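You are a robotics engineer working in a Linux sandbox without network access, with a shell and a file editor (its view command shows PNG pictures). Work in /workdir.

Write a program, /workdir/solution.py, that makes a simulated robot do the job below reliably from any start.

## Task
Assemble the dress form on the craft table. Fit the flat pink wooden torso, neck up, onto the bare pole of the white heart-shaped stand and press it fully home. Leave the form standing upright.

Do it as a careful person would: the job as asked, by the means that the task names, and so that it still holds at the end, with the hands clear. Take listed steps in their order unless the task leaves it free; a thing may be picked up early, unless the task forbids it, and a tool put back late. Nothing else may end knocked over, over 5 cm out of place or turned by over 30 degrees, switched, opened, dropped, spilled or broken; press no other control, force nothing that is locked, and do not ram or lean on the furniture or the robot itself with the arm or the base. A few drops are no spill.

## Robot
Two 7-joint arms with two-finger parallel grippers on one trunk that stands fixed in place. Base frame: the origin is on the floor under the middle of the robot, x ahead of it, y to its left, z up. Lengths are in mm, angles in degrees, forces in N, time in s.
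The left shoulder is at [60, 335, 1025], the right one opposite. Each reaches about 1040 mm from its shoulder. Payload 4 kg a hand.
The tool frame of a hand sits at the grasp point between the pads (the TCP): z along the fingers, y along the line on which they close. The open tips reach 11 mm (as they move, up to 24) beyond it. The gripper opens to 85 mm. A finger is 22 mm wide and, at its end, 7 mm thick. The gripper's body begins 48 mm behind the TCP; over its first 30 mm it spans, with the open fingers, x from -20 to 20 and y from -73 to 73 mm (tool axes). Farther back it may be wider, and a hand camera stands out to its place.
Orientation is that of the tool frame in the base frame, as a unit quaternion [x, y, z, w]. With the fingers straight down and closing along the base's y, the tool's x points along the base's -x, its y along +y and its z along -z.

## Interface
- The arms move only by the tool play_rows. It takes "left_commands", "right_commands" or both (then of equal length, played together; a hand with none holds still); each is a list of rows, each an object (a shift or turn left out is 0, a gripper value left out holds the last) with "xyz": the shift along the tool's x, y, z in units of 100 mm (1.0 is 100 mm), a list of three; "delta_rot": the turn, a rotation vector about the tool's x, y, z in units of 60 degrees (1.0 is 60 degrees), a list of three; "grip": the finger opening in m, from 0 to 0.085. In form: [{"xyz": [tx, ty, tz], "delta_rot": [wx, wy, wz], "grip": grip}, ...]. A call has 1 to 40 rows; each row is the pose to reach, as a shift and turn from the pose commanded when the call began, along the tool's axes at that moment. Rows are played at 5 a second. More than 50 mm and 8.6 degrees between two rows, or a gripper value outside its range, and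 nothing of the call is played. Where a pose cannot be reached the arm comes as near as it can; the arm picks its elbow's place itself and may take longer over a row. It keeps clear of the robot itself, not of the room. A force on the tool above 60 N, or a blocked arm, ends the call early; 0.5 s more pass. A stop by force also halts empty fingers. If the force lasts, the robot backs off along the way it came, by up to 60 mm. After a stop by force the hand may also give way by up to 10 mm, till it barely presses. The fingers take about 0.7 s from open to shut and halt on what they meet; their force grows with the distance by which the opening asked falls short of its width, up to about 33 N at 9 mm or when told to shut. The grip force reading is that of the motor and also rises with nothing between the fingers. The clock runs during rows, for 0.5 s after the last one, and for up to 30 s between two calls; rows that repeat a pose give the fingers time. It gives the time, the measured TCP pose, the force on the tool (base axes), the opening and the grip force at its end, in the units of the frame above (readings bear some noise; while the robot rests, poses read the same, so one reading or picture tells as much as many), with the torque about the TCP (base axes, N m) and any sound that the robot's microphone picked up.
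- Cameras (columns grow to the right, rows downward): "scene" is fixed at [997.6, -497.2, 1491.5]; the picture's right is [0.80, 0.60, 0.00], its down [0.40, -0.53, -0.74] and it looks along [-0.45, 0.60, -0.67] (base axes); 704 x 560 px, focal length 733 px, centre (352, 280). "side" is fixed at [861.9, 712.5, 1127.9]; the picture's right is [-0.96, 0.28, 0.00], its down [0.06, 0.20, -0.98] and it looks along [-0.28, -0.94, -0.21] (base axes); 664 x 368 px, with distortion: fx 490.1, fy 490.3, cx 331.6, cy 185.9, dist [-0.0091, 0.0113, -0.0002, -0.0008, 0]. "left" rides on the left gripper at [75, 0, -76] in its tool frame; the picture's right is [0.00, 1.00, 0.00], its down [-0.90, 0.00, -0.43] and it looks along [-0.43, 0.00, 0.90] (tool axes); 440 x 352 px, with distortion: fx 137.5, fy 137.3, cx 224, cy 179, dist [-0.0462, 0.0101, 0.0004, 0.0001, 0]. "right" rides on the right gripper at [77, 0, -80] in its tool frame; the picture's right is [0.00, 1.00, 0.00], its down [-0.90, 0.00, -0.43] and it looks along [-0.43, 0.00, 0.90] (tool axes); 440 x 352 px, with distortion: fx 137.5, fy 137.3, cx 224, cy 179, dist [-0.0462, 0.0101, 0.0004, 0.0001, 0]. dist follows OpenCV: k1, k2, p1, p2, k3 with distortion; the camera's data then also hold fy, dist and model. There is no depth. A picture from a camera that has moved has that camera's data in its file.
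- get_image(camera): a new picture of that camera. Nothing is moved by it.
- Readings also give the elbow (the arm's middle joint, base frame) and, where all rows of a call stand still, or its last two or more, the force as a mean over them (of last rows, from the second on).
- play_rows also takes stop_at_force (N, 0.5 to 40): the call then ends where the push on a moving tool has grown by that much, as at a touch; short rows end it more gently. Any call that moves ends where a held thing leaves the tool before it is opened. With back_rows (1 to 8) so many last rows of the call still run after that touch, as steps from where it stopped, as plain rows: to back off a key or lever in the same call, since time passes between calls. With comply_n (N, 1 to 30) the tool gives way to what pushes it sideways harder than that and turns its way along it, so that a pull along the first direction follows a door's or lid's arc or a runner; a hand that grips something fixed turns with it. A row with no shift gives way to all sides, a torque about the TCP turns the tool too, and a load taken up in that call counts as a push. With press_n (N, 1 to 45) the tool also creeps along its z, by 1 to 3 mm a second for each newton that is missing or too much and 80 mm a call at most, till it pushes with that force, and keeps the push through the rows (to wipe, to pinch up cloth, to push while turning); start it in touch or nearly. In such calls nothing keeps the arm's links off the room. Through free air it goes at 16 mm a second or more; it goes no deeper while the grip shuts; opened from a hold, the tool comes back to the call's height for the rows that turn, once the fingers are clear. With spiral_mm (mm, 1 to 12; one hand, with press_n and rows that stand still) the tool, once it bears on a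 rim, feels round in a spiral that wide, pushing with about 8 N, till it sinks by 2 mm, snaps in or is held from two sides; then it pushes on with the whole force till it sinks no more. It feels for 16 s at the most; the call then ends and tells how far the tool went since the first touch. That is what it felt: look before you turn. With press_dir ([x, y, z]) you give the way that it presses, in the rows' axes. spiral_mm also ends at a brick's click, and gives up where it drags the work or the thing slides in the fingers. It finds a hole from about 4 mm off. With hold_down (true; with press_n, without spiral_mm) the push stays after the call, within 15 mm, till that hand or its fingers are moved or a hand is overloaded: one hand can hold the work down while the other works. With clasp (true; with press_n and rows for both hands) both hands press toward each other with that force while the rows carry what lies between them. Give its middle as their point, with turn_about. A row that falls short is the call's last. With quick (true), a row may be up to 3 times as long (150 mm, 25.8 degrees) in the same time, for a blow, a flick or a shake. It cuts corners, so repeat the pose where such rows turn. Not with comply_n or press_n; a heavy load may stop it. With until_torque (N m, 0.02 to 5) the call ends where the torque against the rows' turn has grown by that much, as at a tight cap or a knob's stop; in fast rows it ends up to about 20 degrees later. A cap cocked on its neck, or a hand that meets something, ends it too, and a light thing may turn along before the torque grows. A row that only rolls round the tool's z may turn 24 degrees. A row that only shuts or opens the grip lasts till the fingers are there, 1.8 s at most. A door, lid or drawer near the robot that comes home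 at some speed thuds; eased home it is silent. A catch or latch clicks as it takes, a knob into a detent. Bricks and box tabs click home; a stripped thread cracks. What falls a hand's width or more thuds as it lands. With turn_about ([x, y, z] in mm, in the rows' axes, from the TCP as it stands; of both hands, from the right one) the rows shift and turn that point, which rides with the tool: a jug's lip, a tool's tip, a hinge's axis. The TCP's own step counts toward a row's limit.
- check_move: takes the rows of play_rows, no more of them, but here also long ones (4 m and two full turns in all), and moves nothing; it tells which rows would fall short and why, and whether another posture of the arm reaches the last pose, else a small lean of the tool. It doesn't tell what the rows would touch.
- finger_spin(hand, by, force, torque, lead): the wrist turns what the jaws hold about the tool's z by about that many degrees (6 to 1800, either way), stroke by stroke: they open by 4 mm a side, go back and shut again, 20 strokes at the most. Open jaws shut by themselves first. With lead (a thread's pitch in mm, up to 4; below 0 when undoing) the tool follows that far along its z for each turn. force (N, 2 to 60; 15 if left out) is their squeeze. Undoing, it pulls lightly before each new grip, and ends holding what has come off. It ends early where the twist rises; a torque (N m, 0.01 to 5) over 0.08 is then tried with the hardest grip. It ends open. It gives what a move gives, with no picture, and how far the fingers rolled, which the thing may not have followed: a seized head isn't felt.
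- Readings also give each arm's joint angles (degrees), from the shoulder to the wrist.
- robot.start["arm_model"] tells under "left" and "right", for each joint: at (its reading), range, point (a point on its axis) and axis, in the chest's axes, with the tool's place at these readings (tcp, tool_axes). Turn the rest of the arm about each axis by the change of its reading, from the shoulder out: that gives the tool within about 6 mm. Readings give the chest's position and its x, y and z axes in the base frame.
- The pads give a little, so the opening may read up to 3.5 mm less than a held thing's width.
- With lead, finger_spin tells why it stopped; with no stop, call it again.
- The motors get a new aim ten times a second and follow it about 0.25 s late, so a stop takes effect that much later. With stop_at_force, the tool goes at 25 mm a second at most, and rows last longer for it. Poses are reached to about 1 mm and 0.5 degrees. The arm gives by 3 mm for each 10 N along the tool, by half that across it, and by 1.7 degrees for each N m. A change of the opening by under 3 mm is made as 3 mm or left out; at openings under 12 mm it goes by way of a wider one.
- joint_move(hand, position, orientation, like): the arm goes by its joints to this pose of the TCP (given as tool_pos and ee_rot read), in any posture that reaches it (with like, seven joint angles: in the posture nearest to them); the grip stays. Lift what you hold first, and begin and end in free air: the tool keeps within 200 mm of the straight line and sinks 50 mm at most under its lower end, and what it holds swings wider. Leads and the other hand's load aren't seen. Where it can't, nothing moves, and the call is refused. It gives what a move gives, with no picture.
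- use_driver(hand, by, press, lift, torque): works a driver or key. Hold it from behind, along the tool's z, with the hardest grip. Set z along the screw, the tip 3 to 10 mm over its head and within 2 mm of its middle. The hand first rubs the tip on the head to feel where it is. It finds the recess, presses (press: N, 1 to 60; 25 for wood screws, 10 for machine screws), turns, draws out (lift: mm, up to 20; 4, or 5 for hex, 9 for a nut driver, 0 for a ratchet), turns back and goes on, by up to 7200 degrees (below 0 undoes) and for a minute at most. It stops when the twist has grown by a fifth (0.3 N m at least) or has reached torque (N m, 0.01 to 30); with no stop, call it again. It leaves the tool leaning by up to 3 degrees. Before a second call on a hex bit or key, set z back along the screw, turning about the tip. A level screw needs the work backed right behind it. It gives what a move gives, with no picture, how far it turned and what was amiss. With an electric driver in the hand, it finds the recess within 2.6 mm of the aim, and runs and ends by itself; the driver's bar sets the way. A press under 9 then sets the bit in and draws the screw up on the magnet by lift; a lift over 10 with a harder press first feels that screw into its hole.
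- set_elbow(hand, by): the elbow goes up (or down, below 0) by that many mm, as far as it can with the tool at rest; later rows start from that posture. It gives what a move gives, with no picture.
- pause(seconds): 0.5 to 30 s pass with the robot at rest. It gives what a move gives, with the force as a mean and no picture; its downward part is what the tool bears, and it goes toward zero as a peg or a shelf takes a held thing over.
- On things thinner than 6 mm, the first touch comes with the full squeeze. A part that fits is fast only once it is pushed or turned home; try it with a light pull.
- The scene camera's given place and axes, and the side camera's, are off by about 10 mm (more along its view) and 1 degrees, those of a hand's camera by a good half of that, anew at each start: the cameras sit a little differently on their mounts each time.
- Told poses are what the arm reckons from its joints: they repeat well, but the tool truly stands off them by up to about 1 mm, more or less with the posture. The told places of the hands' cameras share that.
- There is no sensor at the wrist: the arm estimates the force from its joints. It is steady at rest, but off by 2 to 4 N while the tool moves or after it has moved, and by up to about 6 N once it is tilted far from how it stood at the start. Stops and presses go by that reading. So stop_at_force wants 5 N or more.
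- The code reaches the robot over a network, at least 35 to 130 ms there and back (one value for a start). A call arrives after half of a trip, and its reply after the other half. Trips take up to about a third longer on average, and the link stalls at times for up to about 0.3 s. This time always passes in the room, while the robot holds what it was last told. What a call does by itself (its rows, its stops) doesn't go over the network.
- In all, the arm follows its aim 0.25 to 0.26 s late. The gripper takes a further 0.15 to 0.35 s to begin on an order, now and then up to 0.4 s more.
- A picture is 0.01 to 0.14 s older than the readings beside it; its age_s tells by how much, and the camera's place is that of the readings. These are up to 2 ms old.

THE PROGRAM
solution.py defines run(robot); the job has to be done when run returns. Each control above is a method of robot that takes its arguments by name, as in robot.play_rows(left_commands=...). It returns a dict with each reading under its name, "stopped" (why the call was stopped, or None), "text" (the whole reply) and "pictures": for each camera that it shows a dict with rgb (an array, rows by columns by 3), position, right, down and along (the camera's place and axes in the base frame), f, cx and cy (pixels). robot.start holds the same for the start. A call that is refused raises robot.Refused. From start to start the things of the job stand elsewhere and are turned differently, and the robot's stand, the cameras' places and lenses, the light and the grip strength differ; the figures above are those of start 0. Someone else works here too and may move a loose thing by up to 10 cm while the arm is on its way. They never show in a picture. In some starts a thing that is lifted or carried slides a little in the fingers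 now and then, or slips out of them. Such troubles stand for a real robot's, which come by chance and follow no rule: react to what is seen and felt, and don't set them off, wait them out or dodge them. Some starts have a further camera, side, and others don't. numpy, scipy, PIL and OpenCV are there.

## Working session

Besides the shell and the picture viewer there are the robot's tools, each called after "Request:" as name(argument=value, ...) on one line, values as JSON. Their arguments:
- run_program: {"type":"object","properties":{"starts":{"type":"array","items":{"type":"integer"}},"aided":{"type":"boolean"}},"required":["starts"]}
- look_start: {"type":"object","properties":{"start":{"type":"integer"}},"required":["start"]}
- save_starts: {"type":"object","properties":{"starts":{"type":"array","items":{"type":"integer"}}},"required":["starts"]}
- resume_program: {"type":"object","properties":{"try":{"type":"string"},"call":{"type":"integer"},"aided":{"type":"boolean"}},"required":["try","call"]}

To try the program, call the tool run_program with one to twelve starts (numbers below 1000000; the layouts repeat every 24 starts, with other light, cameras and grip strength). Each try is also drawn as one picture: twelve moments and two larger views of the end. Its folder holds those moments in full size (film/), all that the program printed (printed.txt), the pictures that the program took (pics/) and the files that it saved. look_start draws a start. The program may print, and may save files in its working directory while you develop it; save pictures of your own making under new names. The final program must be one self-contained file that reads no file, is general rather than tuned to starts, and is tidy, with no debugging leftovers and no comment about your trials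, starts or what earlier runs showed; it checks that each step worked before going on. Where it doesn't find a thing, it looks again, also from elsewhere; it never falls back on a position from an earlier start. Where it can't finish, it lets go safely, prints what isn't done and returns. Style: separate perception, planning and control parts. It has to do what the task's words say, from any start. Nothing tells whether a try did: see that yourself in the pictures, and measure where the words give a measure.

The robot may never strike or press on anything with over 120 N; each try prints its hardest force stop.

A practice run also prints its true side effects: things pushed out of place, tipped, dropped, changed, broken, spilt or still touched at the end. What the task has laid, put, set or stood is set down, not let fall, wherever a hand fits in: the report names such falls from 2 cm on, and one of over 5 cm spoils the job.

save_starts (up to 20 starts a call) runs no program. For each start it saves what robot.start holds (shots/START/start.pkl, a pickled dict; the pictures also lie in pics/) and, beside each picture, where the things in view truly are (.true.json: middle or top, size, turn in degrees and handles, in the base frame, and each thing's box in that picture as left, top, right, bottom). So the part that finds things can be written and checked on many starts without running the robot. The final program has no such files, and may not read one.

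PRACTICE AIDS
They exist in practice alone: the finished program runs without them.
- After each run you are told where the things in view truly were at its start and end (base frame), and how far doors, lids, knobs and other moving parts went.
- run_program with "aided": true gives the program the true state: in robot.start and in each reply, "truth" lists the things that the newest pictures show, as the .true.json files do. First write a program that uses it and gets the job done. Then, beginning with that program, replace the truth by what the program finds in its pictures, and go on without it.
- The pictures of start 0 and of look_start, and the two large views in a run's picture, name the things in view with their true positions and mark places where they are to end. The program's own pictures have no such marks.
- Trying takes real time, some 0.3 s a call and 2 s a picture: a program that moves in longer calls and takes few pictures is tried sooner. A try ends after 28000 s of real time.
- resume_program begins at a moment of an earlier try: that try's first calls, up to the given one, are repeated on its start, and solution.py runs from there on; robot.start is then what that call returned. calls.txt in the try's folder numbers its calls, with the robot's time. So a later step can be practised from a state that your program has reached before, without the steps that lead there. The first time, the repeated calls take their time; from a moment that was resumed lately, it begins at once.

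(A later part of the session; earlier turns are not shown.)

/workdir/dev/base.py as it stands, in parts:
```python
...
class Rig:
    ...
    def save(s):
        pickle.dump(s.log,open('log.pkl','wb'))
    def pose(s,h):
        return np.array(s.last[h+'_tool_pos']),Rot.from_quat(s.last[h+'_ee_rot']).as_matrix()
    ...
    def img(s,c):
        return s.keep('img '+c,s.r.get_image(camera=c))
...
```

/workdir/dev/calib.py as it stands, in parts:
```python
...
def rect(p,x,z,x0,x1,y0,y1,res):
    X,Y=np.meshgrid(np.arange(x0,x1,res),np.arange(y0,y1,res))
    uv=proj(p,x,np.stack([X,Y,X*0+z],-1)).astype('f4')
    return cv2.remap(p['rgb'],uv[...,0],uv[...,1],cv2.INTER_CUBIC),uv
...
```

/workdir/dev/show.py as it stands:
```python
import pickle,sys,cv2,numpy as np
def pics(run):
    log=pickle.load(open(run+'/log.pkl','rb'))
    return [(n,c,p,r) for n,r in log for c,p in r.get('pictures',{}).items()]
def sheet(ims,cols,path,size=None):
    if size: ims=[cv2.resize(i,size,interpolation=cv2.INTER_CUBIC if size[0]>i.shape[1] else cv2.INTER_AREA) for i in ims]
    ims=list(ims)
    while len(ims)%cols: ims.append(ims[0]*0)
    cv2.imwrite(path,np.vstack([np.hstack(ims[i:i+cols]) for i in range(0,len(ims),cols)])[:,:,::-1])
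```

View /tmp/a.png

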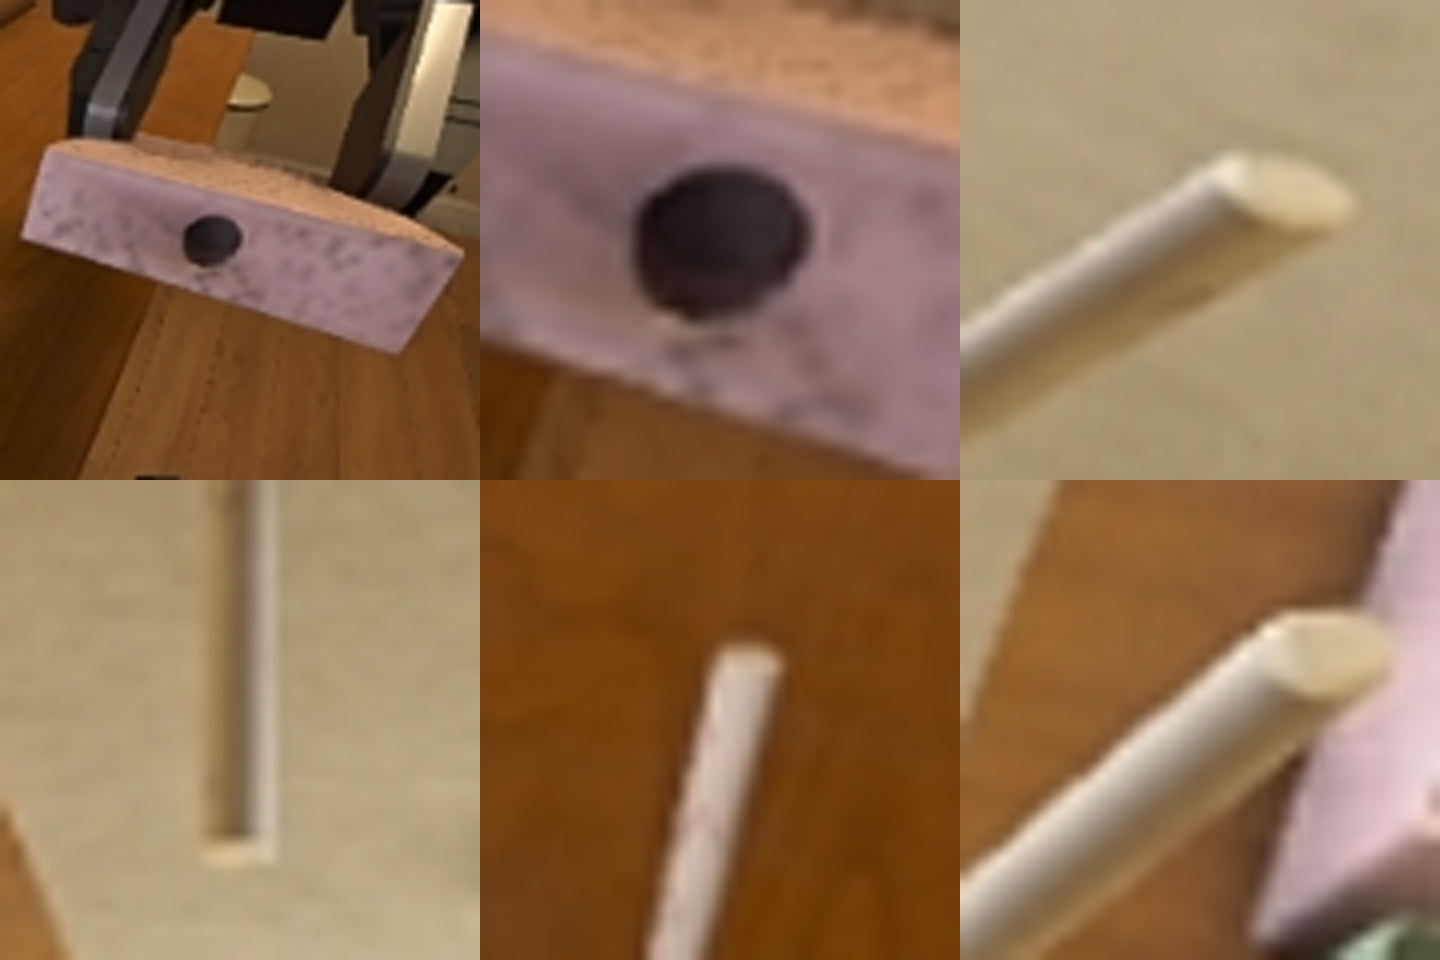

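```bash
cd /workdir/dev; cat >> base.py <<'EOF'
class Rel:
    """exact relative translations of the commanded pose"""
    def __init__(s,g,h):
        s.g=g;s.h=h;s.c,s.R=g.pose(h)
    def go(s,*pts,step=2,**kw):
        rows=[];a=s.c
        for p in pts:
            p=np.array(p,float);n=int(max(1,np.ceil(np.linalg.norm(p-a)/step)))
            rows+=[{'xyz':list(s.R.T@(a+(p-a)*i/n-s.c)/100)} for i in range(1,n+1)];a=p
        s.c=a
        rep=s.g.r.play_rows(**{s.h+'_commands':rows},**kw); s.g.last={**s.g.last,**rep}; s.g.log.append(('rel',rep))
        return np.array(rep[s.h+'_tool_pos']),np.array(rep[s.h+'_wrist_force'])
EOF
cat > e11.py <<'EOF'
def run(robot):
    g=Rig(robot)
    try:
        r=Rel(g,'right')
        pts=sorted([(x,y) for x in np.arange(-1.8,1.9,.6) for y in np.arange(-1.8,1.9,.6)],key=lambda p:np.hypot(*p))[:37]
        for dx,dy in pts:
            x,y=835.5+dx,4.8+dy
            p0,_=r.go([r.c[0],r.c[1],936],[x,y,936])
            p,f=r.go([x,y,929.5],step=1.5)
            tr=[t['centre'] for t in g.last['truth'] if t['name'][:6] in('heart-','pink t')]
            print('%.1f %.1f'%(x,y),p0,p,f,tr)
            g.img('left');g.img('right')
    finally:
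        g.save()
EOF
cat kin.py base.py e11.py > ../solution.py
```

```text
(no output)
```

Request:
resume_program(try="011_start5", call=36, aided=true)

```text
start 5: the program ran to its end; ended at 175 s after 148 calls; force stops 0; side effects: torso pink is still touched; picture: runs/014_start5/film.png
truly, at the start (base frame, mm): heart-shaped stand middle [836.0, 4.0, 812.0], turned -118.0 degrees; pink torso middle [723.0, 80.0, 766.0], turned -90.0 degrees
truly, at the end (base frame, mm): heart-shaped stand middle [836.0, 4.0, 812.0], turned -118.0 degrees; pink torso middle [833.0, 1.0, 921.0], turned -155.0 degrees; white paper rose middle [956.0, -131.0, 772.0], turned 135.0 degrees; white paper rose middle [1005.0, -130.0, 772.0], turned -171.0 degrees; white paper rose middle [955.0, -179.0, 772.0], turned -127.0 degrees; green rose tray middle [980.0, -155.0, 767.0], turned -90.0 degrees; white paper rose middle [1004.0, -179.0, 772.0], turned -9.0 degrees; pearl-trimmed dress form middle [1133.0, 111.0, 872.0], turned -102.0 degrees; pink paper rose middle [1080.0, -130.0, 772.0], turned 18.0 degrees; small craft tongs middle [1032.0, -230.0, 766.0], turned 0.0 degrees; pink paper rose middle [1080.0, -180.0, 772.0], turned -136.0 degrees; peach-rose dress form middle [1111.0, 199.0, 779.0], turned -83.0 degrees; pink rose tray middle [1105.0, -155.0, 767.0], turned -90.0 degrees; pink paper rose middle [1129.0, -131.0, 772.0], turned -88.0 degrees; kraft paper sheet middle [1146.0, 190.0, 761.0], its own corners [[936.0, 427.0, 760.0], [935.0, -62.0, 760.0], [1356.0, -62.0, 760.0], [1357.0, 426.0, 760.0]], 100% lying open; glue gun middle [1052.0, -330.0, 809.0], turned 180.0 degrees
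[836.9   5.1 931.3] [-1.  -0.9  0.5] [[836.0, 4.0, 812.0], [835.0, 4.0, 921.0]]
834.9 6.0 [835.6   5.7 937.5] [835.7   5.8 931.1] [ 0.6 -1.3  0. ] [[836.0, 4.0, 812.0], [834.0, 4.0, 921.0]]
836.7 4.2 [836.9   3.6 937.5] [837.    4.  931.2] [ 1.9 -2.  -1.5] [[836.0, 4.0, 812.0], [835.0, 2.0, 921.0]]
834.3 5.4 [834.8   5.3 938. ] [835.2   5.2 931.1] [ 0.2 -2.4 -0.4] [[836.0, 4.0, 812.0], [833.0, 4.0, 921.0]]
836.1 3.6 [836.7   2.9 937.8] [836.3   3.  931. ] [-0.2 -0.9 -0.8] [[836.0, 4.0, 812.0], [835.0, 2.0, 921.0]]
834.3 4.2 [835.    3.7 937.5] [834.6   3.9 931.1] [-0.5 -2.1 -1.5] [[836.0, 4.0, 812.0], [833.0, 2.0, 921.0]]
834.9 3.6 [834.9   3.8 937.7] [835.3   3.7 931.1] [-0.2 -1.4 -0.4] [[836.0, 4.0, 812.0], [833.0, 2.0, 921.0]]
836.7 6.0 [836.4   5.7 937.6] [836.8   5.6 931.3] [-1.1 -1.7  0.9] [[836.0, 4.0, 812.0], [835.0, 4.0, 921.0]]
834.3 6.0 [834.6   6.1 938.1] [835.    5.9 931.3] [-0.8 -0.2  1. ] [[836.0, 4.0, 812.0], [833.0, 5.0, 921.0]]
836.7 3.6 [836.9   3.  938.5] [836.9   2.8 931.6] [-0.3 -0.1 -0.3] [[836.0, 4.0, 812.0], [835.0, 1.0, 921.0]]
834.3 3.6 [834.7   3.4 937.7] [834.8   3.3 931.3] [ 1.7 -0.5 -0.3] [[836.0, 4.0, 812.0], [833.0, 2.0, 921.0]]
835.5 6.6 [835.7   6.5 938.2] [835.8   6.2 931.4] [-1.7 -2.8 -0.7] [[836.0, 4.0, 812.0], [834.0, 5.0, 921.0]]
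837.3 4.8 [837.3   4.1 938.5] [837.2   4.  931.7] [ 0.2 -1.6  1.4] [[836.0, 4.0, 812.0], [835.0, 3.0, 921.0]]
833.7 4.8 [834.3   4.  937.5] [834.5   3.9 931.6] [ 0.8 -1.   1.8] [[836.0, 4.0, 812.0], [832.0, 3.0, 921.0]]
835.5 3.0 [835.9   2.1 938.6] [835.6   2.6 931.4] [ 1.9 -0.5  0.3] [[836.0, 4.0, 812.0], [834.0, 1.0, 921.0]]
836.1 6.6 [836.4   6.1 938.1] [836.6   5.8 931.6] [-0.7  0.9  0. ] [[836.0, 4.0, 812.0], [835.0, 4.0, 921.0]]
837.3 5.4 [837.5   4.4 938.3] [837.5   4.6 931.6] [-0.4 -2.  -1.9] [[836.0, 4.0, 812.0], [836.0, 3.0, 921.0]]
834.9 6.6 [835.3   6.  937.7] [834.9   5.5 931.9] [-1.5  0.2 -0.1] [[836.0, 4.0, 812.0], [833.0, 4.0, 921.0]]
837.3 4.2 [837.3   3.4 938. ] [837.4   3.4 932. ] [-0.2 -0.8 -0.5] [[836.0, 4.0, 812.0], [835.0, 2.0, 922.0]]
833.7 5.4 [834.2   5.6 939.1] [833.7   5.4 931.8] [-0.4 -0.4 -0.4] [[836.0, 4.0, 812.0], [832.0, 4.0, 922.0]]
836.1 3.0 [836.2   2.  939.3] [835.8   2.6 932.1] [-0.6 -1.8 -1.6] [[836.0, 4.0, 812.0], [834.0, 1.0, 922.0]]
833.7 4.2 [834.    3.9 938.7] [834.1   3.9 932. ] [-1.8  0.4 -0.9] [[836.0, 4.0, 812.0], [832.0, 2.0, 921.0]]
834.9 3.0 [834.9   2.9 938.2] [834.7   2.9 931.8] [-1.8 -1.7 -0.5] [[836.0, 4.0, 812.0], [833.0, 1.0, 921.0]]
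```

```bash
cd /workdir; head -20 runs/014_start5/printed.txt
```

```text
start t 49.4 None
835.5 4.8 [835.8   5.3 937.6] [836.    5.1 932.6] [-0.2 -1.7  3.8] [[836.0, 4.0, 812.0], [837.0, 5.0, 921.0]]
835.5 5.4 [836.2   5.8 937.5] [836.4   5.7 932.8] [0.6 0.  4. ] [[836.0, 4.0, 812.0], [837.0, 5.0, 921.0]]
836.1 4.8 [836.2   5.4 937.4] [836.3   5.4 932.7] [1.1 0.  2.7] [[836.0, 4.0, 812.0], [837.0, 5.0, 921.0]]
834.9 4.8 [835.1   5.6 938.2] [835.5   5.4 932.7] [-0.9 -1.7  2.5] [[836.0, 4.0, 812.0], [836.0, 5.0, 921.0]]
835.5 4.2 [835.8   4.2 937.4] [835.8   4.4 932.8] [-1.8 -1.3  1.6] [[836.0, 4.0, 812.0], [837.0, 4.0, 921.0]]
836.1 5.4 [837.    5.5 937.3] [836.7   5.9 932.7] [0.8 0.9 1.9] [[836.0, 4.0, 812.0], [837.0, 5.0, 921.0]]
834.9 5.4 [834.6   6.7 937.5] [834.8   6.5 932.8] [-0.4 -0.8  2.2] [[836.0, 4.0, 812.0], [835.0, 6.0, 921.0]]
836.1 4.2 [836.7   5.2 937.1] [836.4   5.1 932.6] [-0.3 -1.4  1.1] [[836.0, 4.0, 812.0], [837.0, 5.0, 921.0]]
834.9 4.2 [834.5   5.1 937.5] [834.8   5.2 932.7] [ 0.9 -0.5  3.1] [[836.0, 4.0, 812.0], [835.0, 5.0, 921.0]]
835.5 6.0 [836.    5.7 937.1] [835.9   6.  932.8] [-0.7 -1.7  1.4] [[836.0, 4.0, 812.0], [837.0, 6.0, 921.0]]
836.7 4.8 [837.7   4.9 938. ] [837.    4.5 932.9] [-0.7 -1.2  2.3] [[836.0, 4.0, 812.0], [838.0, 4.0, 921.0]]
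834.3 4.8 [834.9   4.7 937.6] [835.    4.9 932.6] [ 0.6 -1.8 -0.3] [[836.0, 4.0, 812.0], [836.0, 5.0, 921.0]]
835.5 3.6 [835.6   3.1 937.6] [835.8   3.4 932.8] [-0.3  0.8  1.4] [[836.0, 4.0, 812.0], [837.0, 3.0, 921.0]]
836.1 6.0 [836.4   5.9 937.5] [836.7   5.5 932.7] [-0.7 -0.9  2.2] [[836.0, 4.0, 812.0], [838.0, 5.0, 921.0]]
836.7 5.4 [837.1   4.7 937.5] [836.9   5.1 931.3] [-1.  -0.9  0.5] [[836.0, 4.0, 812.0], [835.0, 4.0, 921.0]]
834.9 6.0 [835.6   5.7 937.5] [835.7   5.8 931.1] [ 0.6 -1.3  0. ] [[836.0, 4.0, 812.0], [834.0, 4.0, 921.0]]
836.7 4.2 [836.9   3.6 937.5] [837.    4.  931.2] [ 1.9 -2.  -1.5] [[836.0, 4.0, 812.0], [835.0, 2.0, 921.0]]
834.3 5.4 [834.8   5.3 938. ] [835.2   5.2 931.1] [ 0.2 -2.4 -0.4] [[836.0, 4.0, 812.0], [833.0, 4.0, 921.0]]
836.1 3.6 [836.7   2.9 937.8] [836.3   3.  931. ] [-0.2 -0.9 -0.8] [[836.0, 4.0, 812.0], [835.0, 2.0, 921.0]]
```

```bash
cd /workdir/dev; cat > outline.py <<'EOF'
from calib import *
from scipy.ndimage import map_coordinates
np.set_printoptions(precision=2,suppress=True,linewidth=200)
P=[p for n,c,p,r in pics('../runs/005_start5')[4:17]]
x=np.load('x5.npy')
im=rect(P[2],x,772.5,655,795,40,120,0.1)[0].astype('f4')
g=im[...,2]+im[...,1]*.5
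gy=cv2.Sobel(cv2.GaussianBlur(g,(0,0),5),-1,0,1); gx=cv2.Sobel(cv2.GaussianBlur(g,(0,0),5),-1,1,0)
xb=gx[300:520,1200:].mean(0).argmin()+1200; xt=gx[370:450,:200].mean(0).argmax()
print(xb/10+655,xt/10+655,(xb-xt)/10)
for u in np.arange(2,112,2):
    c=int(xb-u*10); a=gy[:400,c].argmax(); b=gy[420:,c].argmin()+420
    print(u,(b-a)/20,(a+b)/20+40,end=' | ')
print()
# heart
out=[]
for i in (1,2,3,4,6,7):
    im=rect(P[i],x,770,786,886,-46,54,0.1)[0].astype('f4'); g=cv2.GaussianBlur(im[...,2]+im[...,1]*.5,(0,0),5)
    ang=np.radians(np.arange(0,360,10)-118+90); r=np.arange(10,42,.1)
    pr=map_coordinates(g,[(5.2+46+np.sin(ang)[:,None]*r)*10,(837.2-786+np.cos(ang)[:,None]*r)*10],order=1)
    out.append(r[np.diff(pr,axis=1).argmin(1)])
out=np.array(out); print(np.median(out,0))
EOF
python3 outline.py
```

```text
781.1 667.7 113.4
2 22.25 82.15 | 4 22.75 81.95 | 6 22.8 81.9 | 8 23.05 81.95 | 10 23.55 81.85 | 12 23.6 81.8 | 14 23.65 81.85 | 16 23.7 81.9 | 18 23.85 82.05 | 20 23.95 82.05 | 22 23.85 82.05 | 24 23.75 82.05 | 26 23.45 81.85 | 28 23.15 81.75 | 30 22.7 82.0 | 32 22.05 81.75 | 34 21.55 82.05 | 36 20.9 81.7 | 38 20.2 81.8 | 40 19.55 81.75 | 42 18.7 81.8 | 44 18.0 81.9 | 46 17.45 81.65 | 48 17.3 81.7 | 50 17.3 81.7 | 52 17.35 81.65 | 54 17.6 81.9 | 56 18.25 81.65 | 58 18.65 81.65 | 60 19.05 81.75 | 62 19.65 81.75 | 64 20.25 81.65 | 66 21.05 81.65 | 68 21.9 81.6 | 70 22.6 81.7 | 72 23.1 81.6 | 74 23.75 81.55 | 76 24.4 81.6 | 78 24.85 81.55 | 80 25.45 81.65 | 82 25.8 81.6 | 84 26.45 81.55 | 86 26.75 81.75 | 88 27.2 81.6 | 90 27.15 81.55 | 92 26.95 81.65 | 94 26.15 81.55 | 96 24.3 81.6 | 98 20.3 81.5 | 100 15.5 81.3 | 102 9.6 81.5 | 104 7.8 81.5 | 106 7.15 81.65 | 108 7.15 81.55 | 110 7.05 81.55 | 
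[19.55 25.25 28.8  32.4  35.2  36.7  37.05 36.2  34.3  32.35 30.9  29.85 29.   28.3  26.5  28.6  29.85 31.8  29.   26.5  25.3  24.55 24.2  24.35 24.85 26.5  28.1  31.3  33.65 35.4  36.5  36.5  35.35
 32.5  28.55 22.85]
```

```bash
cd /workdir/dev; cat > vis0.py <<'EOF'
import cv2, numpy as np
from scipy.interpolate import PchipInterpolator, CubicSpline
from scipy.ndimage import gaussian_filter1d
from scipy.spatial.transform import Rotation
def unit(v):
    v=np.asarray(v,float); return v/np.linalg.norm(v,axis=-1,keepdims=True)
def frame(R=None,p=(0,0,0)):
    T=np.eye(4)
    if R is not None: T[:3,:3]=R
    T[:3,3]=p; return T
def inv(T): return frame(T[:3,:3].T,-T[:3,:3].T@T[:3,3])
def turn(v): return cv2.Rodrigues(np.radians(np.asarray(v,float)))[0]
def nudge(x): return frame(turn(x[3:6]),x[:3])
def apply(T,P): return np.asarray(P)@T[:3,:3].T+T[:3,3]
class View:
    def __init__(s,name,pic):
        s.name=name; s.rgb=pic['rgb'].astype(np.float32)
        s.told=frame(Rotation.from_matrix(np.c_[pic['right'],pic['down'],pic['along']]).as_matrix(),pic['position'])
        s.f=np.array([pic['f'],pic.get('fy',pic['f'])]); s.c=np.array([pic['cx'],pic['cy']]); s.dist=pic.get('dist',np.zeros(5))
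    def project(s,q):
        z=np.maximum(q[...,2],1e-3); a=q[...,0]/z; b=q[...,1]/z
        k1,k2,p1,p2,k3=s.dist; r=a*a+b*b; g=1+r*(k1+r*(k2+r*k3))
        return np.stack([a*g+2*p1*a*b+p2*(r+2*a*a),b*g+p1*(r+2*b*b)+2*p2*a*b],-1)*s.f+s.c
    def sample(s,uv):
        uv=np.clip(uv,-9,9999).astype(np.float32)
        return cv2.remap(s.rgb,uv[...,0],uv[...,1],cv2.INTER_CUBIC,borderMode=cv2.BORDER_REPLICATE)
    def inside(s,uv,m=3):
        h,w=s.rgb.shape[:2]
        return (uv[...,0]>m)&(uv[...,0]<w-1-m)&(uv[...,1]>m)&(uv[...,1]<h-1-m)
def resample(poly,step):
    """mid points and outward normals of equal pieces along a counter-clockwise polyline"""
    d=np.r_[0,np.cumsum(np.linalg.norm(np.diff(poly,axis=0),axis=1))]
    t=np.linspace(0,d[-1],int(round(d[-1]/step))+1)
    at=lambda t:np.c_[np.interp(t,d,poly[:,0]),np.interp(t,d,poly[:,1])]
    tan=unit(np.diff(at(t),axis=0))
    return at((t[1:]+t[:-1])/2),np.c_[tan[:,1],-tan[:,0]]
def mirrored(pieces,step):
    pts,nrm=map(np.vstack,zip(*[resample(np.array(p,float),step) for p in pieces]))
    return np.vstack([pts,pts*[-1,1]]),np.vstack([nrm,nrm*[-1,1]])
def find_edges(view,uv,n,reach):
    s=np.arange(-reach-2.5,reach+2.51,.5); t=np.c_[-n[:,1],n[:,0]]
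    prof=sum(view.sample(uv[:,None]+s[None,:,None]*n[:,None]+k*t[:,None]) for k in(-1,0,1))/3
    g=gaussian_filter1d(prof,1.4,axis=1,order=1,mode='nearest')*2
    m=np.linalg.norm(g,axis=2)
    peak=np.zeros_like(m); peak[:,1:-1]=m[:,1:-1]*((m[:,1:-1]>=m[:,:-2])&(m[:,1:-1]>m[:,2:]))
    k=(peak*np.exp(-.5*(s/reach)**2)*(np.abs(s)<=reach)).argmax(1).clip(1,len(s)-2); i=np.arange(len(uv))
    a,b,c=m[i,k-1],m[i,k],m[i,k+1]
    off=s[k]+.25*(a-c)/np.minimum(a-2*b+c,-1e-6)
    return off,peak[i,k],g[i,k]
EOF
cat > shape.py <<'EOF'
from vis0 import *
from show import pics,sheet
from scipy.optimize import least_squares
np.set_printoptions(precision=2,suppress=True,linewidth=200)
V=[View(c,p) for n,c,p,r in pics('../runs/005_start5')[4:17]]
side=np.array([(22.2,0),(22.6,4),(23.1,8),(23.5,12),(23.7,16),(23.85,20),(23.7,24),(23.1,28),(22.1,32),(20.9,36),(19.5,40),(18.0,44),(17.3,48),(17.35,52),(18.1,56),(19.1,60),(20.3,64),(21.8,68),(23.1,72),(24.4,76),(25.4,80),(26.4,84),(27.1,88),(26.9,92),(25.8,94.5),(24,96.2),(20.3,98),(15.5,100),(11,101.5),(8.3,103),(7.2,105.5),(7.1,109),(7.0,113)])
hr=np.array([18.5,24,28.6,32.3,35.2,36.6,36.8,35.8,34,31.8,29,26.8,25.2,24.4,24.2,24.5,25.3,26.5,28.6])
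def nrm(p):
    t=unit(np.gradient(p,axis=0)); return np.c_[t[:,1],-t[:,0]]
def torso(d):
    s=side+nrm(side)*d[:len(side),None]; s[0,1]=0; s[-1,1]=113+d[-1]
    c=CubicSpline(np.arange(len(s)),s)(np.linspace(0,len(s)-1,200))
    return s,[[(0,0),s[0]],c,[s[-1],(0,s[-1,1])]]
def heart(d):
    a=np.radians(np.arange(0,181,10)); s=np.c_[np.sin(a),np.cos(a)][::-1]*(hr+d)[::-1,None]
    return s,[CubicSpline(np.arange(len(s)),s)(np.linspace(0,len(s)-1,200))]
def fixed(pieces,ns):
    P=[];N=[]
    for p,n in zip(pieces,ns):
        p=np.array(p,float); d=np.r_[0,np.cumsum(np.linalg.norm(np.diff(p,axis=0),axis=1))]
        a,b=resample(p,d[-1]/n);P.append(a);N.append(b)
    P=np.vstack(P);N=np.vstack(N)
    return np.vstack([P,P*[-1,1]]),np.vstack([N,N*[-1,1]])
nv=len(V)
x0=dict(m=np.r_[np.load('x5.npy')[:6]],tz=np.array([760.5]),T=np.array([781,81.7,90.]),S=np.array([837.2,5.2,-118.]),dt=np.zeros(len(side)+1),dh=np.zeros(19),h=np.array([10.,3.,0,0,104]),b=np.zeros(1),v=np.zeros(6*nv))
keys=list(x0); cuts=np.cumsum([len(x0[k]) for k in keys])[:-1]
x=np.concatenate([x0[k] for k in keys])
def un(x): return dict(zip(keys,np.split(x,cuts)))
def model(x,sel=None):
    X=un(x); tp,tn=fixed(torso(X['dt'])[1],(9,60,3)); hp,hn=fixed(heart(X['dh'])[1],(50,))
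    Tt=frame(turn([0,0,X['T'][2]]),[*X['T'][:2],X['tz'][0]]); Ts=frame(turn([0,0,X['S'][2]]),[*X['S'][:2],X['tz'][0]])
    out=[]
    for i,v in enumerate(V):
        C=v.told@nudge(X['m'])@nudge(X['v'][6*i:6*i+6]); Q=[];Tn=[];ok=[];kind=[]
        for T,p,n,th,kd in((Tt,tp,tn,12,0),(Ts,hp,hn,X['h'][0],3)):
            M=inv(C)@T; eye=inv(M)[:3,3]; wall=((eye[:2]-p)*n).sum(1)>0
            top=apply(M,np.c_[p,0*p[:,0]+th]); bot=apply(M,np.c_[p,0*p[:,0]]); nn=np.c_[n,0*n[:,0]]@M[:3,:3].T; tt=np.c_[-n[:,1],n[:,0],0*n[:,0]]@M[:3,:3].T
            Q+=[top,bot];Tn+=[tt,tt]
            if sel is None:
                t2=unit(v.project(top+tt*.1)-v.project(top)); w=np.abs(np.cross(t2,v.project(top)-v.project(bot)))
                ok+=[~wall|(w>3.5),wall&(w>3.5)]; kind+=[kd+wall*1,kd+2+wall*0]
        M=inv(C)@Ts; eye=inv(M)[:3,3]; e=unit(eye[:2]-X['h'][2:4]); zz=np.arange(16,102,3.)
        for sg in(1,-1):
            Q.append(apply(M,np.c_[np.tile(X['h'][2:4]+np.array([-e[1],e[0]])*sg*X['h'][1],(len(zz),1)),zz])); Tn.append(np.tile(M[:3,2]*sg,(len(zz),1))); ok.append(zz>0);kind.append(zz*0+6)
        Q.append(apply(M,[[*(X['h'][2:4]-e*X['h'][1]),X['h'][4]]])); Tn.append([M[:3,:3]@[e[1],-e[0],0]]); ok.append([True]);kind.append([7])
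        Q=np.vstack(Q)
        if sel is None:
            uv=v.project(Q); t=unit(v.project(Q+.1*np.vstack(Tn))-uv)
            out.append((uv,np.c_[-t[:,1],t[:,0]],np.concatenate(ok)&v.inside(uv,5)&(uv[:,1]<np.where(np.abs(uv[:,0]-222)<45,280,208)),np.concatenate(kind)))
        else: out.append(v.project(Q[sel[i]]))
    return out
for reach in(3,2,1.5,1.5):
    sel=[];obs=[]
    for v,(uv,n,ok,kind) in zip(V,model(x)):
        off,st,g=find_edges(v,uv,n,reach); ok&=st>10; sel.append(ok); obs.append(((uv+off[:,None]*n)[ok],n[ok],np.sign(-g.sum(1))[ok],kind[ok],st[ok]))
    def res(x):
        X=un(x); r=[(((o[0]-u)*o[1]).sum(1)-X['b']*o[2])/.2 for o,u in zip(obs,model(x,sel))]
        return np.concatenate(r+[X['v']/np.tile([.3,.3,.3,.05,.05,.05],nv),X['dt']/1,X['dh']/2,np.diff(X['dt'][:-1],2)/.5,X['m']/[5,5,5,1,1,1],X['h'][2:3]/.01])
    s=least_squares(res,x,loss='soft_l1',max_nfev=8);x=s.x;X=un(x)
    r=np.concatenate([((o[0]-u)*o[1]).sum(1) for o,u in zip(obs,model(x,sel))]);kd=np.concatenate([o[3] for o in obs])
    print({k:X[k] for k in('m','tz','T','S','h','b')}); print([(k,(kd==k).sum(),np.median(r[kd==k]).round(2),np.median(np.abs(r[kd==k]-np.median(r[kd==k]))).round(2)) for k in range(8) if (kd==k).any()])
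print(X['v'].reshape(-1,6).std(0)); print(torso(X['dt'])[0].round(2).tolist()); print(heart(X['dh'])[0].round(2).tolist())
EOF
python3 shape.py 2>&1 | grep -v -i -E "warn|np.cross" | sed 's/np.float64//g; s/np.int64//g; s/array//g'
```

```text
{'m': ([ 1.65, -6.05, -2.26, -0.27, -0.03, -0.02]), 'tz': ([760.12]), 'T': ([780.84,  81.55,  89.93]), 'S': ([ 837.78,    5.  , -118.01]), 'h': ([  8.09,   2.97,   0.24,   1.67, 103.85]), 'b': ([0.15])}
[(0, (1043), (0.14), (0.07)), (1, (62), (0.22), (0.04)), (2, (56), (-0.61), (0.52)), (3, (719), (0.15), (0.07)), (4, (182), (0.17), (0.1)), (5, (143), (0.09), (0.25)), (6, (733), (0.05), (0.38)), (7, (11), (-0.35), (0.19))]
{'m': ([ 1.9 , -6.53, -3.75, -0.2 , -0.01,  0.08]), 'tz': ([761.33]), 'T': ([780.96,  81.28,  89.82]), 'S': ([ 838.35,    4.46, -118.32]), 'h': ([  7.82,   2.96,   0.3 ,   2.  , 103.44]), 'b': ([0.3])}
[(0, (1043), (0.29), (0.06)), (1, (62), (0.4), (0.05)), (2, (57), (-0.01), (0.07)), (3, (710), (0.3), (0.06)), (4, (87), (0.28), (0.08)), (5, (80), (0.16), (0.38)), (6, (727), (0.18), (0.3)), (7, (11), (0.13), (0.17))]
{'m': ([ 1.78, -6.54, -3.4 , -0.22, -0.01,  0.01]), 'tz': ([761.]), 'T': ([780.9 ,  81.47,  89.89]), 'S': ([ 838.38,    4.74, -118.23]), 'h': ([  7.72,   2.97,   0.27,   2.06, 103.35]), 'b': ([0.31])}
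[(0, (1042), (0.31), (0.06)), (1, (62), (0.42), (0.05)), (2, (57), (0.0), (0.07)), (3, (704), (0.32), (0.07)), (4, (76), (0.3), (0.08)), (5, (74), (0.12), (0.45)), (6, (716), (0.19), (0.28)), (7, (11), (0.1), (0.19))]
{'m': ([ 1.78, -6.47, -3.33, -0.21, -0.01,  0.  ]), 'tz': ([760.95]), 'T': ([780.86,  81.47,  89.9 ]), 'S': ([ 838.24,    4.81, -118.19]), 'h': ([  7.72,   2.97,   0.27,   2.18, 103.35]), 'b': ([0.32])}
[(0, (1043), (0.32), (0.06)), (1, (62), (0.42), (0.05)), (2, (57), (0.0), (0.07)), (3, (705), (0.32), (0.07)), (4, (69), (0.3), (0.07)), (5, (67), (0.1), (0.45)), (6, (716), (0.2), (0.28)), (7, (11), (0.12), (0.22))]
[0.74 0.37 0.7  0.08 0.09 0.1 ]
[[21.57, 0.0], [22.27, 4.04], [22.86, 8.03], [23.24, 12.02], [23.39, 16.01], [23.43, 20.0], [23.2, 23.95], [22.57, 27.89], [21.58, 31.86], [20.39, 35.83], [18.96, 39.81], [17.45, 43.85], [16.84, 47.96], [17.03, 52.03], [17.85, 56.05], [18.92, 60.05], [20.23, 64.02], [21.69, 68.04], [23.0, 72.03], [24.18, 76.06], [25.29, 80.03], [26.23, 84.04], [26.81, 88.02], [26.44, 91.91], [25.22, 94.1], [23.57, 95.53], [20.05, 97.44], [15.17, 99.12], [10.69, 100.76], [8.06, 102.78], [6.91, 105.44], [6.7, 108.99], [5.85, 112.65]]
[[0.0, -28.56], [4.56, -25.87], [8.52, -23.41], [12.06, -20.88], [15.34, -18.28], [18.5, -15.53], [21.65, -12.5], [24.9, -9.06], [28.17, -4.97], [31.14, 0.0], [33.27, 5.87], [33.72, 12.27], [31.99, 18.47], [28.33, 23.77], [22.93, 27.33], [16.36, 28.33], [9.65, 26.51], [3.79, 21.47], [0.0, 15.48]]
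```

```bash
cd /workdir/dev; sed -e 's/835.5+dx,4.8+dy/836.7+dx,2.6+dy/; s/\[:37\]/[:21]/; s/np.arange(-1.8,1.9,.6)/np.arange(-1.5,1.6,.5)/g' e11.py > e12.py; cat kin.py base.py e12.py > ../solution.py
```

```text
(no output)
```

Request:
resume_program(try="011_start5", call=36, aided=true)

```text
start 5: the program ran to its end; ended at 117 s after 84 calls; force stops 0; side effects: torso pink is still touched; picture: runs/015_start5/film.png
truly, at the start (base frame, mm): heart-shaped stand middle [836.0, 4.0, 812.0], turned -118.0 degrees; pink torso middle [723.0, 80.0, 766.0], turned -90.0 degrees
truly, at the end (base frame, mm): heart-shaped stand middle [836.0, 4.0, 812.0], turned -118.0 degrees; pink torso middle [839.0, 3.0, 921.0], turned -155.0 degrees; white paper rose middle [956.0, -131.0, 772.0], turned 135.0 degrees; white paper rose middle [1005.0, -130.0, 772.0], turned -171.0 degrees; white paper rose middle [955.0, -179.0, 772.0], turned -127.0 degrees; green rose tray middle [980.0, -155.0, 767.0], turned -90.0 degrees; white paper rose middle [1004.0, -179.0, 772.0], turned -9.0 degrees; pearl-trimmed dress form middle [1133.0, 111.0, 872.0], turned -102.0 degrees; pink paper rose middle [1080.0, -130.0, 772.0], turned 18.0 degrees; small craft tongs middle [1032.0, -230.0, 766.0], turned 0.0 degrees; pink paper rose middle [1080.0, -180.0, 772.0], turned -136.0 degrees; peach-rose dress form middle [1111.0, 199.0, 779.0], turned -83.0 degrees; pink rose tray middle [1105.0, -155.0, 767.0], turned -90.0 degrees; pink paper rose middle [1129.0, -131.0, 772.0], turned -88.0 degrees; kraft paper sheet middle [1146.0, 190.0, 761.0], its own corners [[936.0, 427.0, 760.0], [935.0, -62.0, 760.0], [1356.0, -62.0, 760.0], [1357.0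, 426.0, 760.0]], 100% lying open; glue gun middle [1052.0, -330.0, 809.0], turned 180.0 degrees
start t 49.4 None
836.7 2.6 [837.2   3.1 936.9] [837.5   2.8 930.5] [-0.4 -1.7  0.4] [[836.0, 4.0, 812.0], [838.0, 3.0, 918.0]]
836.2 2.6 [837.1   2.9 937.6] [836.7   2.6 932.8] [-1.1 -1.1  2.4] [[836.0, 4.0, 812.0], [837.0, 2.0, 921.0]]
836.7 2.1 [837.5   2.4 937.4] [837.6   2.4 932.8] [-1.4 -1.2  2.6] [[836.0, 4.0, 812.0], [838.0, 2.0, 921.0]]
836.7 3.1 [836.7   3.4 937.2] [837.5   3.9 932.8] [ 0.8 -2.2  2.7] [[836.0, 4.0, 812.0], [838.0, 4.0, 921.0]]
837.2 2.6 [837.8   2.4 937.8] [837.9   2.7 930.7] [-0.3 -0.6 -1.3] [[836.0, 4.0, 812.0], [838.0, 2.0, 919.0]]
836.2 2.1 [837.2   1.9 937.5] [836.9   2.3 930.9] [ 1.6  0.9 -0.8] [[836.0, 4.0, 812.0], [838.0, 2.0, 919.0]]
836.2 3.1 [836.5   3.2 937.6] [836.7   3.  932.9] [-0.6 -0.7  3.2] [[836.0, 4.0, 812.0], [837.0, 3.0, 921.0]]
837.2 2.1 [838.1   2.9 937.7] [837.4   2.1 932.8] [-0.5 -1.3  1.4] [[836.0, 4.0, 812.0], [838.0, 2.0, 921.0]]
837.2 3.1 [837.7   3.  937.7] [837.7   2.9 931. ] [-0.1  0.6 -0.1] [[836.0, 4.0, 812.0], [838.0, 3.0, 919.0]]
835.7 2.6 [836.6   3.  937.2] [836.1   3.6 936. ] [-2.  -1.7  6.5] [[836.0, 4.0, 812.0], [837.0, 3.0, 921.0]]
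836.7 1.6 [837.3   1.7 937.7] [837.2   1.5 935.7] [-3.7 -0.1  6.1] [[836.0, 4.0, 812.0], [838.0, 1.0, 921.0]]
836.7 3.6 [836.7   4.  938. ] [837.    3.2 930.7] [-0.8 -1.9 -1.6] [[836.0, 4.0, 812.0], [837.0, 3.0, 916.0]]
837.7 2.6 [838.2   2.8 937.9] [838.1   2.8 935.9] [-1.6 -0.8  4.3] [[836.0, 4.0, 812.0], [839.0, 2.0, 921.0]]
835.7 2.1 [836.4   2.1 937.2] [836.4   2.3 935.9] [-2.4 -1.3  3.2] [[836.0, 4.0, 812.0], [837.0, 2.0, 921.0]]
835.7 3.1 [836.6   3.6 937.7] [836.6   3.3 931.2] [-1.1  0.4  0.6] [[836.0, 4.0, 812.0], [837.0, 3.0, 916.0]]
836.2 1.6 [836.3   1.9 938.5] [836.4   1.8 935.9] [-0.7 -1.2  4. ] [[836.0, 4.0, 812.0], [837.0, 1.0, 921.0]]
836.2 3.6 [836.5   4.5 937.9] [836.6   4.3 935.9] [-1.4 -2.   5. ] [[836.0, 4.0, 812.0], [837.0, 4.0, 921.0]]
837.2 1.6 [837.8   1.9 937.9] [837.9   1.8 936. ] [ 0.6 -0.7  2.6] [[836.0, 4.0, 812.0], [838.0, 1.0, 921.0]]
837.2 3.6 [837.2   4.1 937.9] [837.3   4.  936. ] [-0.4 -1.5  4.4] [[836.0, 4.0, 812.0], [838.0, 3.0, 921.0]]
837.7 2.1 [837.8   2.4 938.1] [838.1   2.2 935.8] [-1.1 -2.2  4.5] [[836.0, 4.0, 812.0], [838.0, 2.0, 921.0]]
837.7 3.1 [838.2   3.7 938.1] [838.4   3.6 935.9] [-1.5 -0.3  4. ] [[836.0, 4.0, 812.0], [839.0, 3.0, 921.0]]
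```

```bash
cd /workdir/dev; sed -n 37,41p ../runs/015_start5/calls.txt; cat > e13.py <<'EOF'
def run(robot):
    g=Rig(robot)
    try:
        r=Rel(g,'right'); x,y,z=r.c
        def tr(): return [(t['centre'],t['yaw'],t['tilt']) for t in g.last['truth'] if t['name'][:6] in('heart-','pink t')]
        for k in range(1,30):
            p,f=r.go([x,y,z-3*k],step=1.5)
            print(round(z-3*k,1),p,f,tr(),g.log[-1][1].get('heard'),g.last['right_finger_gap'])
            if f[2]>26: break
        g.img('left');g.img('right')
    finally:
        g.save()
EOF
cat kin.py base.py e13.py > ../solution.py
```

```text
37 50.3 s play_rows
38 51.8 s play_rows
39 51.9 s get_image
40 51.9 s get_image
41 53.5 s play_rows
```

Request:
resume_program(try="015_start5", call=38, aided=true)

```text
start 5: the program ran to its end; ended at 68 s after 19 calls; force stops 0; side effects: torso pink is still touched; picture: runs/016_start5/film.png
truly, at the start (base frame, mm): heart-shaped stand middle [836.0, 4.0, 812.0], turned -118.0 degrees; pink torso middle [723.0, 80.0, 766.0], turned -90.0 degrees
truly, at the end (base frame, mm): heart-shaped stand middle [837.0, 5.0, 812.0], turned -118.0 degrees; pink torso middle [839.0, 4.0, 908.0], turned -155.0 degrees; white paper rose middle [956.0, -131.0, 772.0], turned 135.0 degrees; white paper rose middle [1005.0, -130.0, 772.0], turned -171.0 degrees; green rose tray middle [980.0, -155.0, 767.0], turned -90.0 degrees; white paper rose middle [955.0, -179.0, 772.0], turned -127.0 degrees; white paper rose middle [1004.0, -179.0, 772.0], turned -9.0 degrees; pink paper rose middle [1080.0, -130.0, 772.0], turned 18.0 degrees; pearl-trimmed dress form middle [1133.0, 111.0, 872.0], turned -102.0 degrees; small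 craft tongs middle [1032.0, -230.0, 766.0], turned 0.0 degrees; pink paper rose middle [1080.0, -180.0, 772.0], turned -136.0 degrees; pink rose tray middle [1105.0, -155.0, 767.0], turned -90.0 degrees; peach-rose dress form middle [1111.0, 199.0, 779.0], turned -83.0 degrees; pink paper rose middle [1129.0, -131.0, 772.0], turned -88.0 degrees; kraft paper sheet middle [1146.0, 190.0, 761.0], its own corners [[936.0, 427.0, 760.0], [935.0, -62.0, 760.0], [1356.0, -62.0, 760.0], [1357.0, 426.0, 760.0]], 100% lying open; glue gun middle [1052.0, -330.0, 809.0], turned 180.0 degrees
start t 51.8 None
927.4 [837.5   2.8 927.7] [-0.8 -2.4 -1.3] [([836.0, 4.0, 812.0], -118.0, 0), ([838.0, 3.0, 916.0], -155.0, 0)] None 12.0
924.4 [837.7   2.8 924.5] [-0.4 -3.1  0.5] [([836.0, 4.0, 812.0], -118.0, 0), ([838.0, 3.0, 912.0], -155.0, 0)] None 12.0
921.4 [837.6   2.7 922.1] [-0.5 -1.4  1.9] [([836.0, 4.0, 812.0], -118.0, 0), ([838.0, 3.0, 910.0], -155.0, 0)] None 12.0
918.4 [837.5   2.7 922. ] [-0.7 -1.5  4.6] [([836.0, 4.0, 812.0], -118.0, 0), ([838.0, 3.0, 910.0], -155.0, 0)] None 12.0
915.4 [837.5   2.9 921.9] [-0.9 -1.7  7.3] [([836.0, 4.0, 812.0], -118.0, 0), ([838.0, 3.0, 910.0], -155.0, 0)] None 12.0
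912.4 [837.5   3.1 921.7] [ 0.2 -2.1  9.3] [([836.0, 4.0, 812.0], -118.0, 0), ([838.0, 3.0, 910.0], -155.0, 0)] None 12.0
909.4 [837.3   3.4 921.4] [ 0.5 -1.8 11.6] [([836.0, 4.0, 812.0], -118.0, 0), ([838.0, 3.0, 909.0], -155.0, 0)] None 12.0
906.4 [837.5   3.7 920.3] [ 0.3 -1.8 13.5] [([836.0, 4.0, 812.0], -118.0, 0), ([838.0, 3.0, 909.0], -155.0, 0)] snap 12.0
903.4 [837.7   4.  920.2] [-0.4 -2.1 16.3] [([836.0, 4.0, 812.0], -118.0, 0), ([839.0, 4.0, 909.0], -155.0, 1)] None 12.0
900.4 [837.9   4.  920. ] [-1.1 -1.8 18.4] [([836.0, 4.0, 812.0], -118.0, 0), ([839.0, 4.0, 909.0], -155.0, 1)] None 12.0
897.4 [837.8   4.3 919.7] [-0.3 -2.2 21.3] [([836.0, 4.0, 812.0], -118.0, 0), ([839.0, 4.0, 909.0], -155.0, 1)] None 12.0
894.4 [838.3   4.3 918.9] [-0.3 -1.9 23.4] [([837.0, 5.0, 812.0], -118.0, 0), ([839.0, 4.0, 909.0], -155.0, 1)] None 12.0
891.4 [838.4   4.2 914.4] [-0.6 -1.1 22.7] [([837.0, 5.0, 812.0], -118.0, 0), ([839.0, 4.0, 909.0], -155.0, 1)] None 12.0
888.4 [838.3   4.2 913.4] [ 0.4 -1.2 23.4] [([837.0, 5.0, 812.0], -118.0, 0), ([839.0, 4.0, 909.0], -155.0, 1)] None 12.0
885.4 [838.3   4.2 910.5] [ 1.3 -1.9 22.7] [([837.0, 5.0, 812.0], -118.0, 0), ([839.0, 4.0, 909.0], -155.0, 1)] None 12.0
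882.4 [838.5   4.2 907.9] [ 1.7 -1.  23.4] [([837.0, 5.0, 812.0], -118.0, 0), ([839.0, 4.0, 909.0], -155.0, 1)] None 12.0
879.4 [838.4   4.3 907.7] [ 1.  -1.3 26.4] [([837.0, 5.0, 812.0], -118.0, 0), ([839.0, 4.0, 908.0], -155.0, 1)] None 12.0
```

```bash
cd /workdir/dev; for G in 1.6 2.2; do sed -e "s/^side=/for v in V: v.rgb=(255*(v.rgb\/255)**$G).astype('f4')\nside=/; s/st>10/st>5/" shape.py > shape_g.py; echo gamma $G; python3 shape_g.py 2>&1 | grep -v -i -E "warn|np.cross" | sed 's/np.float64//g; s/np.int64//g; s/array//g' | tail -5; done
cat > e14.py <<'EOF'
def run(robot):
    r=robot.check_move(left_commands=[{'xyz':[-1,0,0]},{'xyz':[-1,0,0],'delta_rot':[0,0,2.9]}]); print({k:v for k,v in r.items()})
    r=robot.check_move(left_commands=[{'xyz':[-1,0,0]},{'xyz':[-1,0,0],'delta_rot':[0,0,-2.9]},{'xyz':[-6,0,0]}]); print({k:v for k,v in r.items()})
    r=robot.check_move(left_commands=[{'xyz':[0,-3.3,0]}]); print({k:v for k,v in r.items()})
    r=robot.check_move(left_commands=[{'xyz':[0,-.3,0]}],right_commands=[{'xyz':[0,.3,0]}]); print({k:v for k,v in r.items()})
    r=robot.pause(seconds=0.5); print(list(r))
EOF
cp e14.py ../solution.py
```

```text
gamma 1.6
{'m': ([ 1.78, -6.21, -3.29, -0.17, -0.01, -0.06]), 'tz': ([760.71]), 'T': ([780.66,  81.48,  89.95]), 'S': ([ 838.21,    4.83, -118.13]), 'h': ([  7.76,   2.99,   0.3 ,   2.06, 103.47]), 'b': ([0.29])}
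[(0, (1043), (0.29), (0.07)), (1, (62), (0.39), (0.05)), (2, (57), (-0.08), (0.06)), (3, (710), (0.3), (0.07)), (4, (72), (0.29), (0.08)), (5, (69), (-0.0), (0.55)), (6, (695), (0.19), (0.27)), (7, (11), (0.22), (0.19))]
[0.7  0.36 0.76 0.07 0.08 0.1 ]
[[21.5, 0.0], [22.21, 4.04], [22.8, 8.03], [23.18, 12.02], [23.31, 16.02], [23.33, 20.0], [23.11, 23.94], [22.48, 27.88], [21.48, 31.83], [20.29, 35.8], [18.86, 39.77], [17.36, 43.82], [16.75, 47.96], [16.94, 52.04], [17.77, 56.07], [18.83, 60.07], [20.15, 64.05], [21.63, 68.06], [22.94, 72.05], [24.1, 76.09], [25.21, 80.05], [26.17, 84.05], [26.72, 88.02], [26.34, 91.89], [25.13, 94.04], [23.5, 95.41], [20.0, 97.32], [15.12, 98.98], [10.63, 100.62], [7.97, 102.69], [6.81, 105.42], [6.63, 108.99], [5.77, 112.55]]
[[0.0, -28.41], [4.57, -25.9], [8.51, -23.37], [12.05, -20.87], [15.29, -18.22], [18.43, -15.47], [21.59, -12.46], [24.85, -9.04], [28.11, -4.96], [31.06, 0.0], [33.17, 5.85], [33.63, 12.24], [31.91, 18.42], [28.26, 23.72], [22.87, 27.25], [16.29, 28.22], [9.6, 26.39], [3.76, 21.33], [0.0, 15.5]]
gamma 2.2
{'m': ([ 1.85, -6.13, -3.21, -0.15, -0.01, -0.07]), 'tz': ([760.64]), 'T': ([780.64,  81.44,  89.97]), 'S': ([ 838.35,    4.75, -118.1 ]), 'h': ([  7.81,   3.  ,   0.33,   1.86, 103.49]), 'b': ([0.27])}
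[(0, (1041), (0.27), (0.08)), (1, (62), (0.36), (0.05)), (2, (57), (-0.12), (0.08)), (3, (708), (0.27), (0.07)), (4, (76), (0.27), (0.07)), (5, (63), (0.03), (0.48)), (6, (700), (0.17), (0.26)), (7, (11), (0.25), (0.24))]
[0.68 0.35 0.77 0.07 0.07 0.09]
[[21.45, 0.0], [22.15, 4.05], [22.75, 8.04], [23.13, 12.03], [23.24, 16.02], [23.26, 20.0], [23.04, 23.94], [22.4, 27.86], [21.4, 31.81], [20.2, 35.77], [18.78, 39.74], [17.28, 43.8], [16.68, 47.95], [16.87, 52.05], [17.71, 56.09], [18.77, 60.09], [20.1, 64.07], [21.59, 68.07], [22.9, 72.06], [24.04, 76.1], [25.15, 80.06], [26.12, 84.06], [26.64, 88.03], [26.25, 91.87], [25.04, 93.98], [23.43, 95.3], [19.94, 97.2], [15.07, 98.85], [10.58, 100.49], [7.88, 102.6], [6.74, 105.41], [6.58, 108.99], [5.7, 112.42]]
[[0.0, -28.54], [4.57, -25.94], [8.55, -23.5], [12.1, -20.96], [15.3, -18.24], [18.47, -15.5], [21.58, -12.46], [24.83, -9.04], [28.13, -4.96], [31.03, 0.0], [33.12, 5.84], [33.54, 12.21], [31.79, 18.36], [28.13, 23.61], [22.73, 27.09], [16.17, 28.01], [9.51, 26.13], [3.7, 21.01], [0.0, 15.7]]
```

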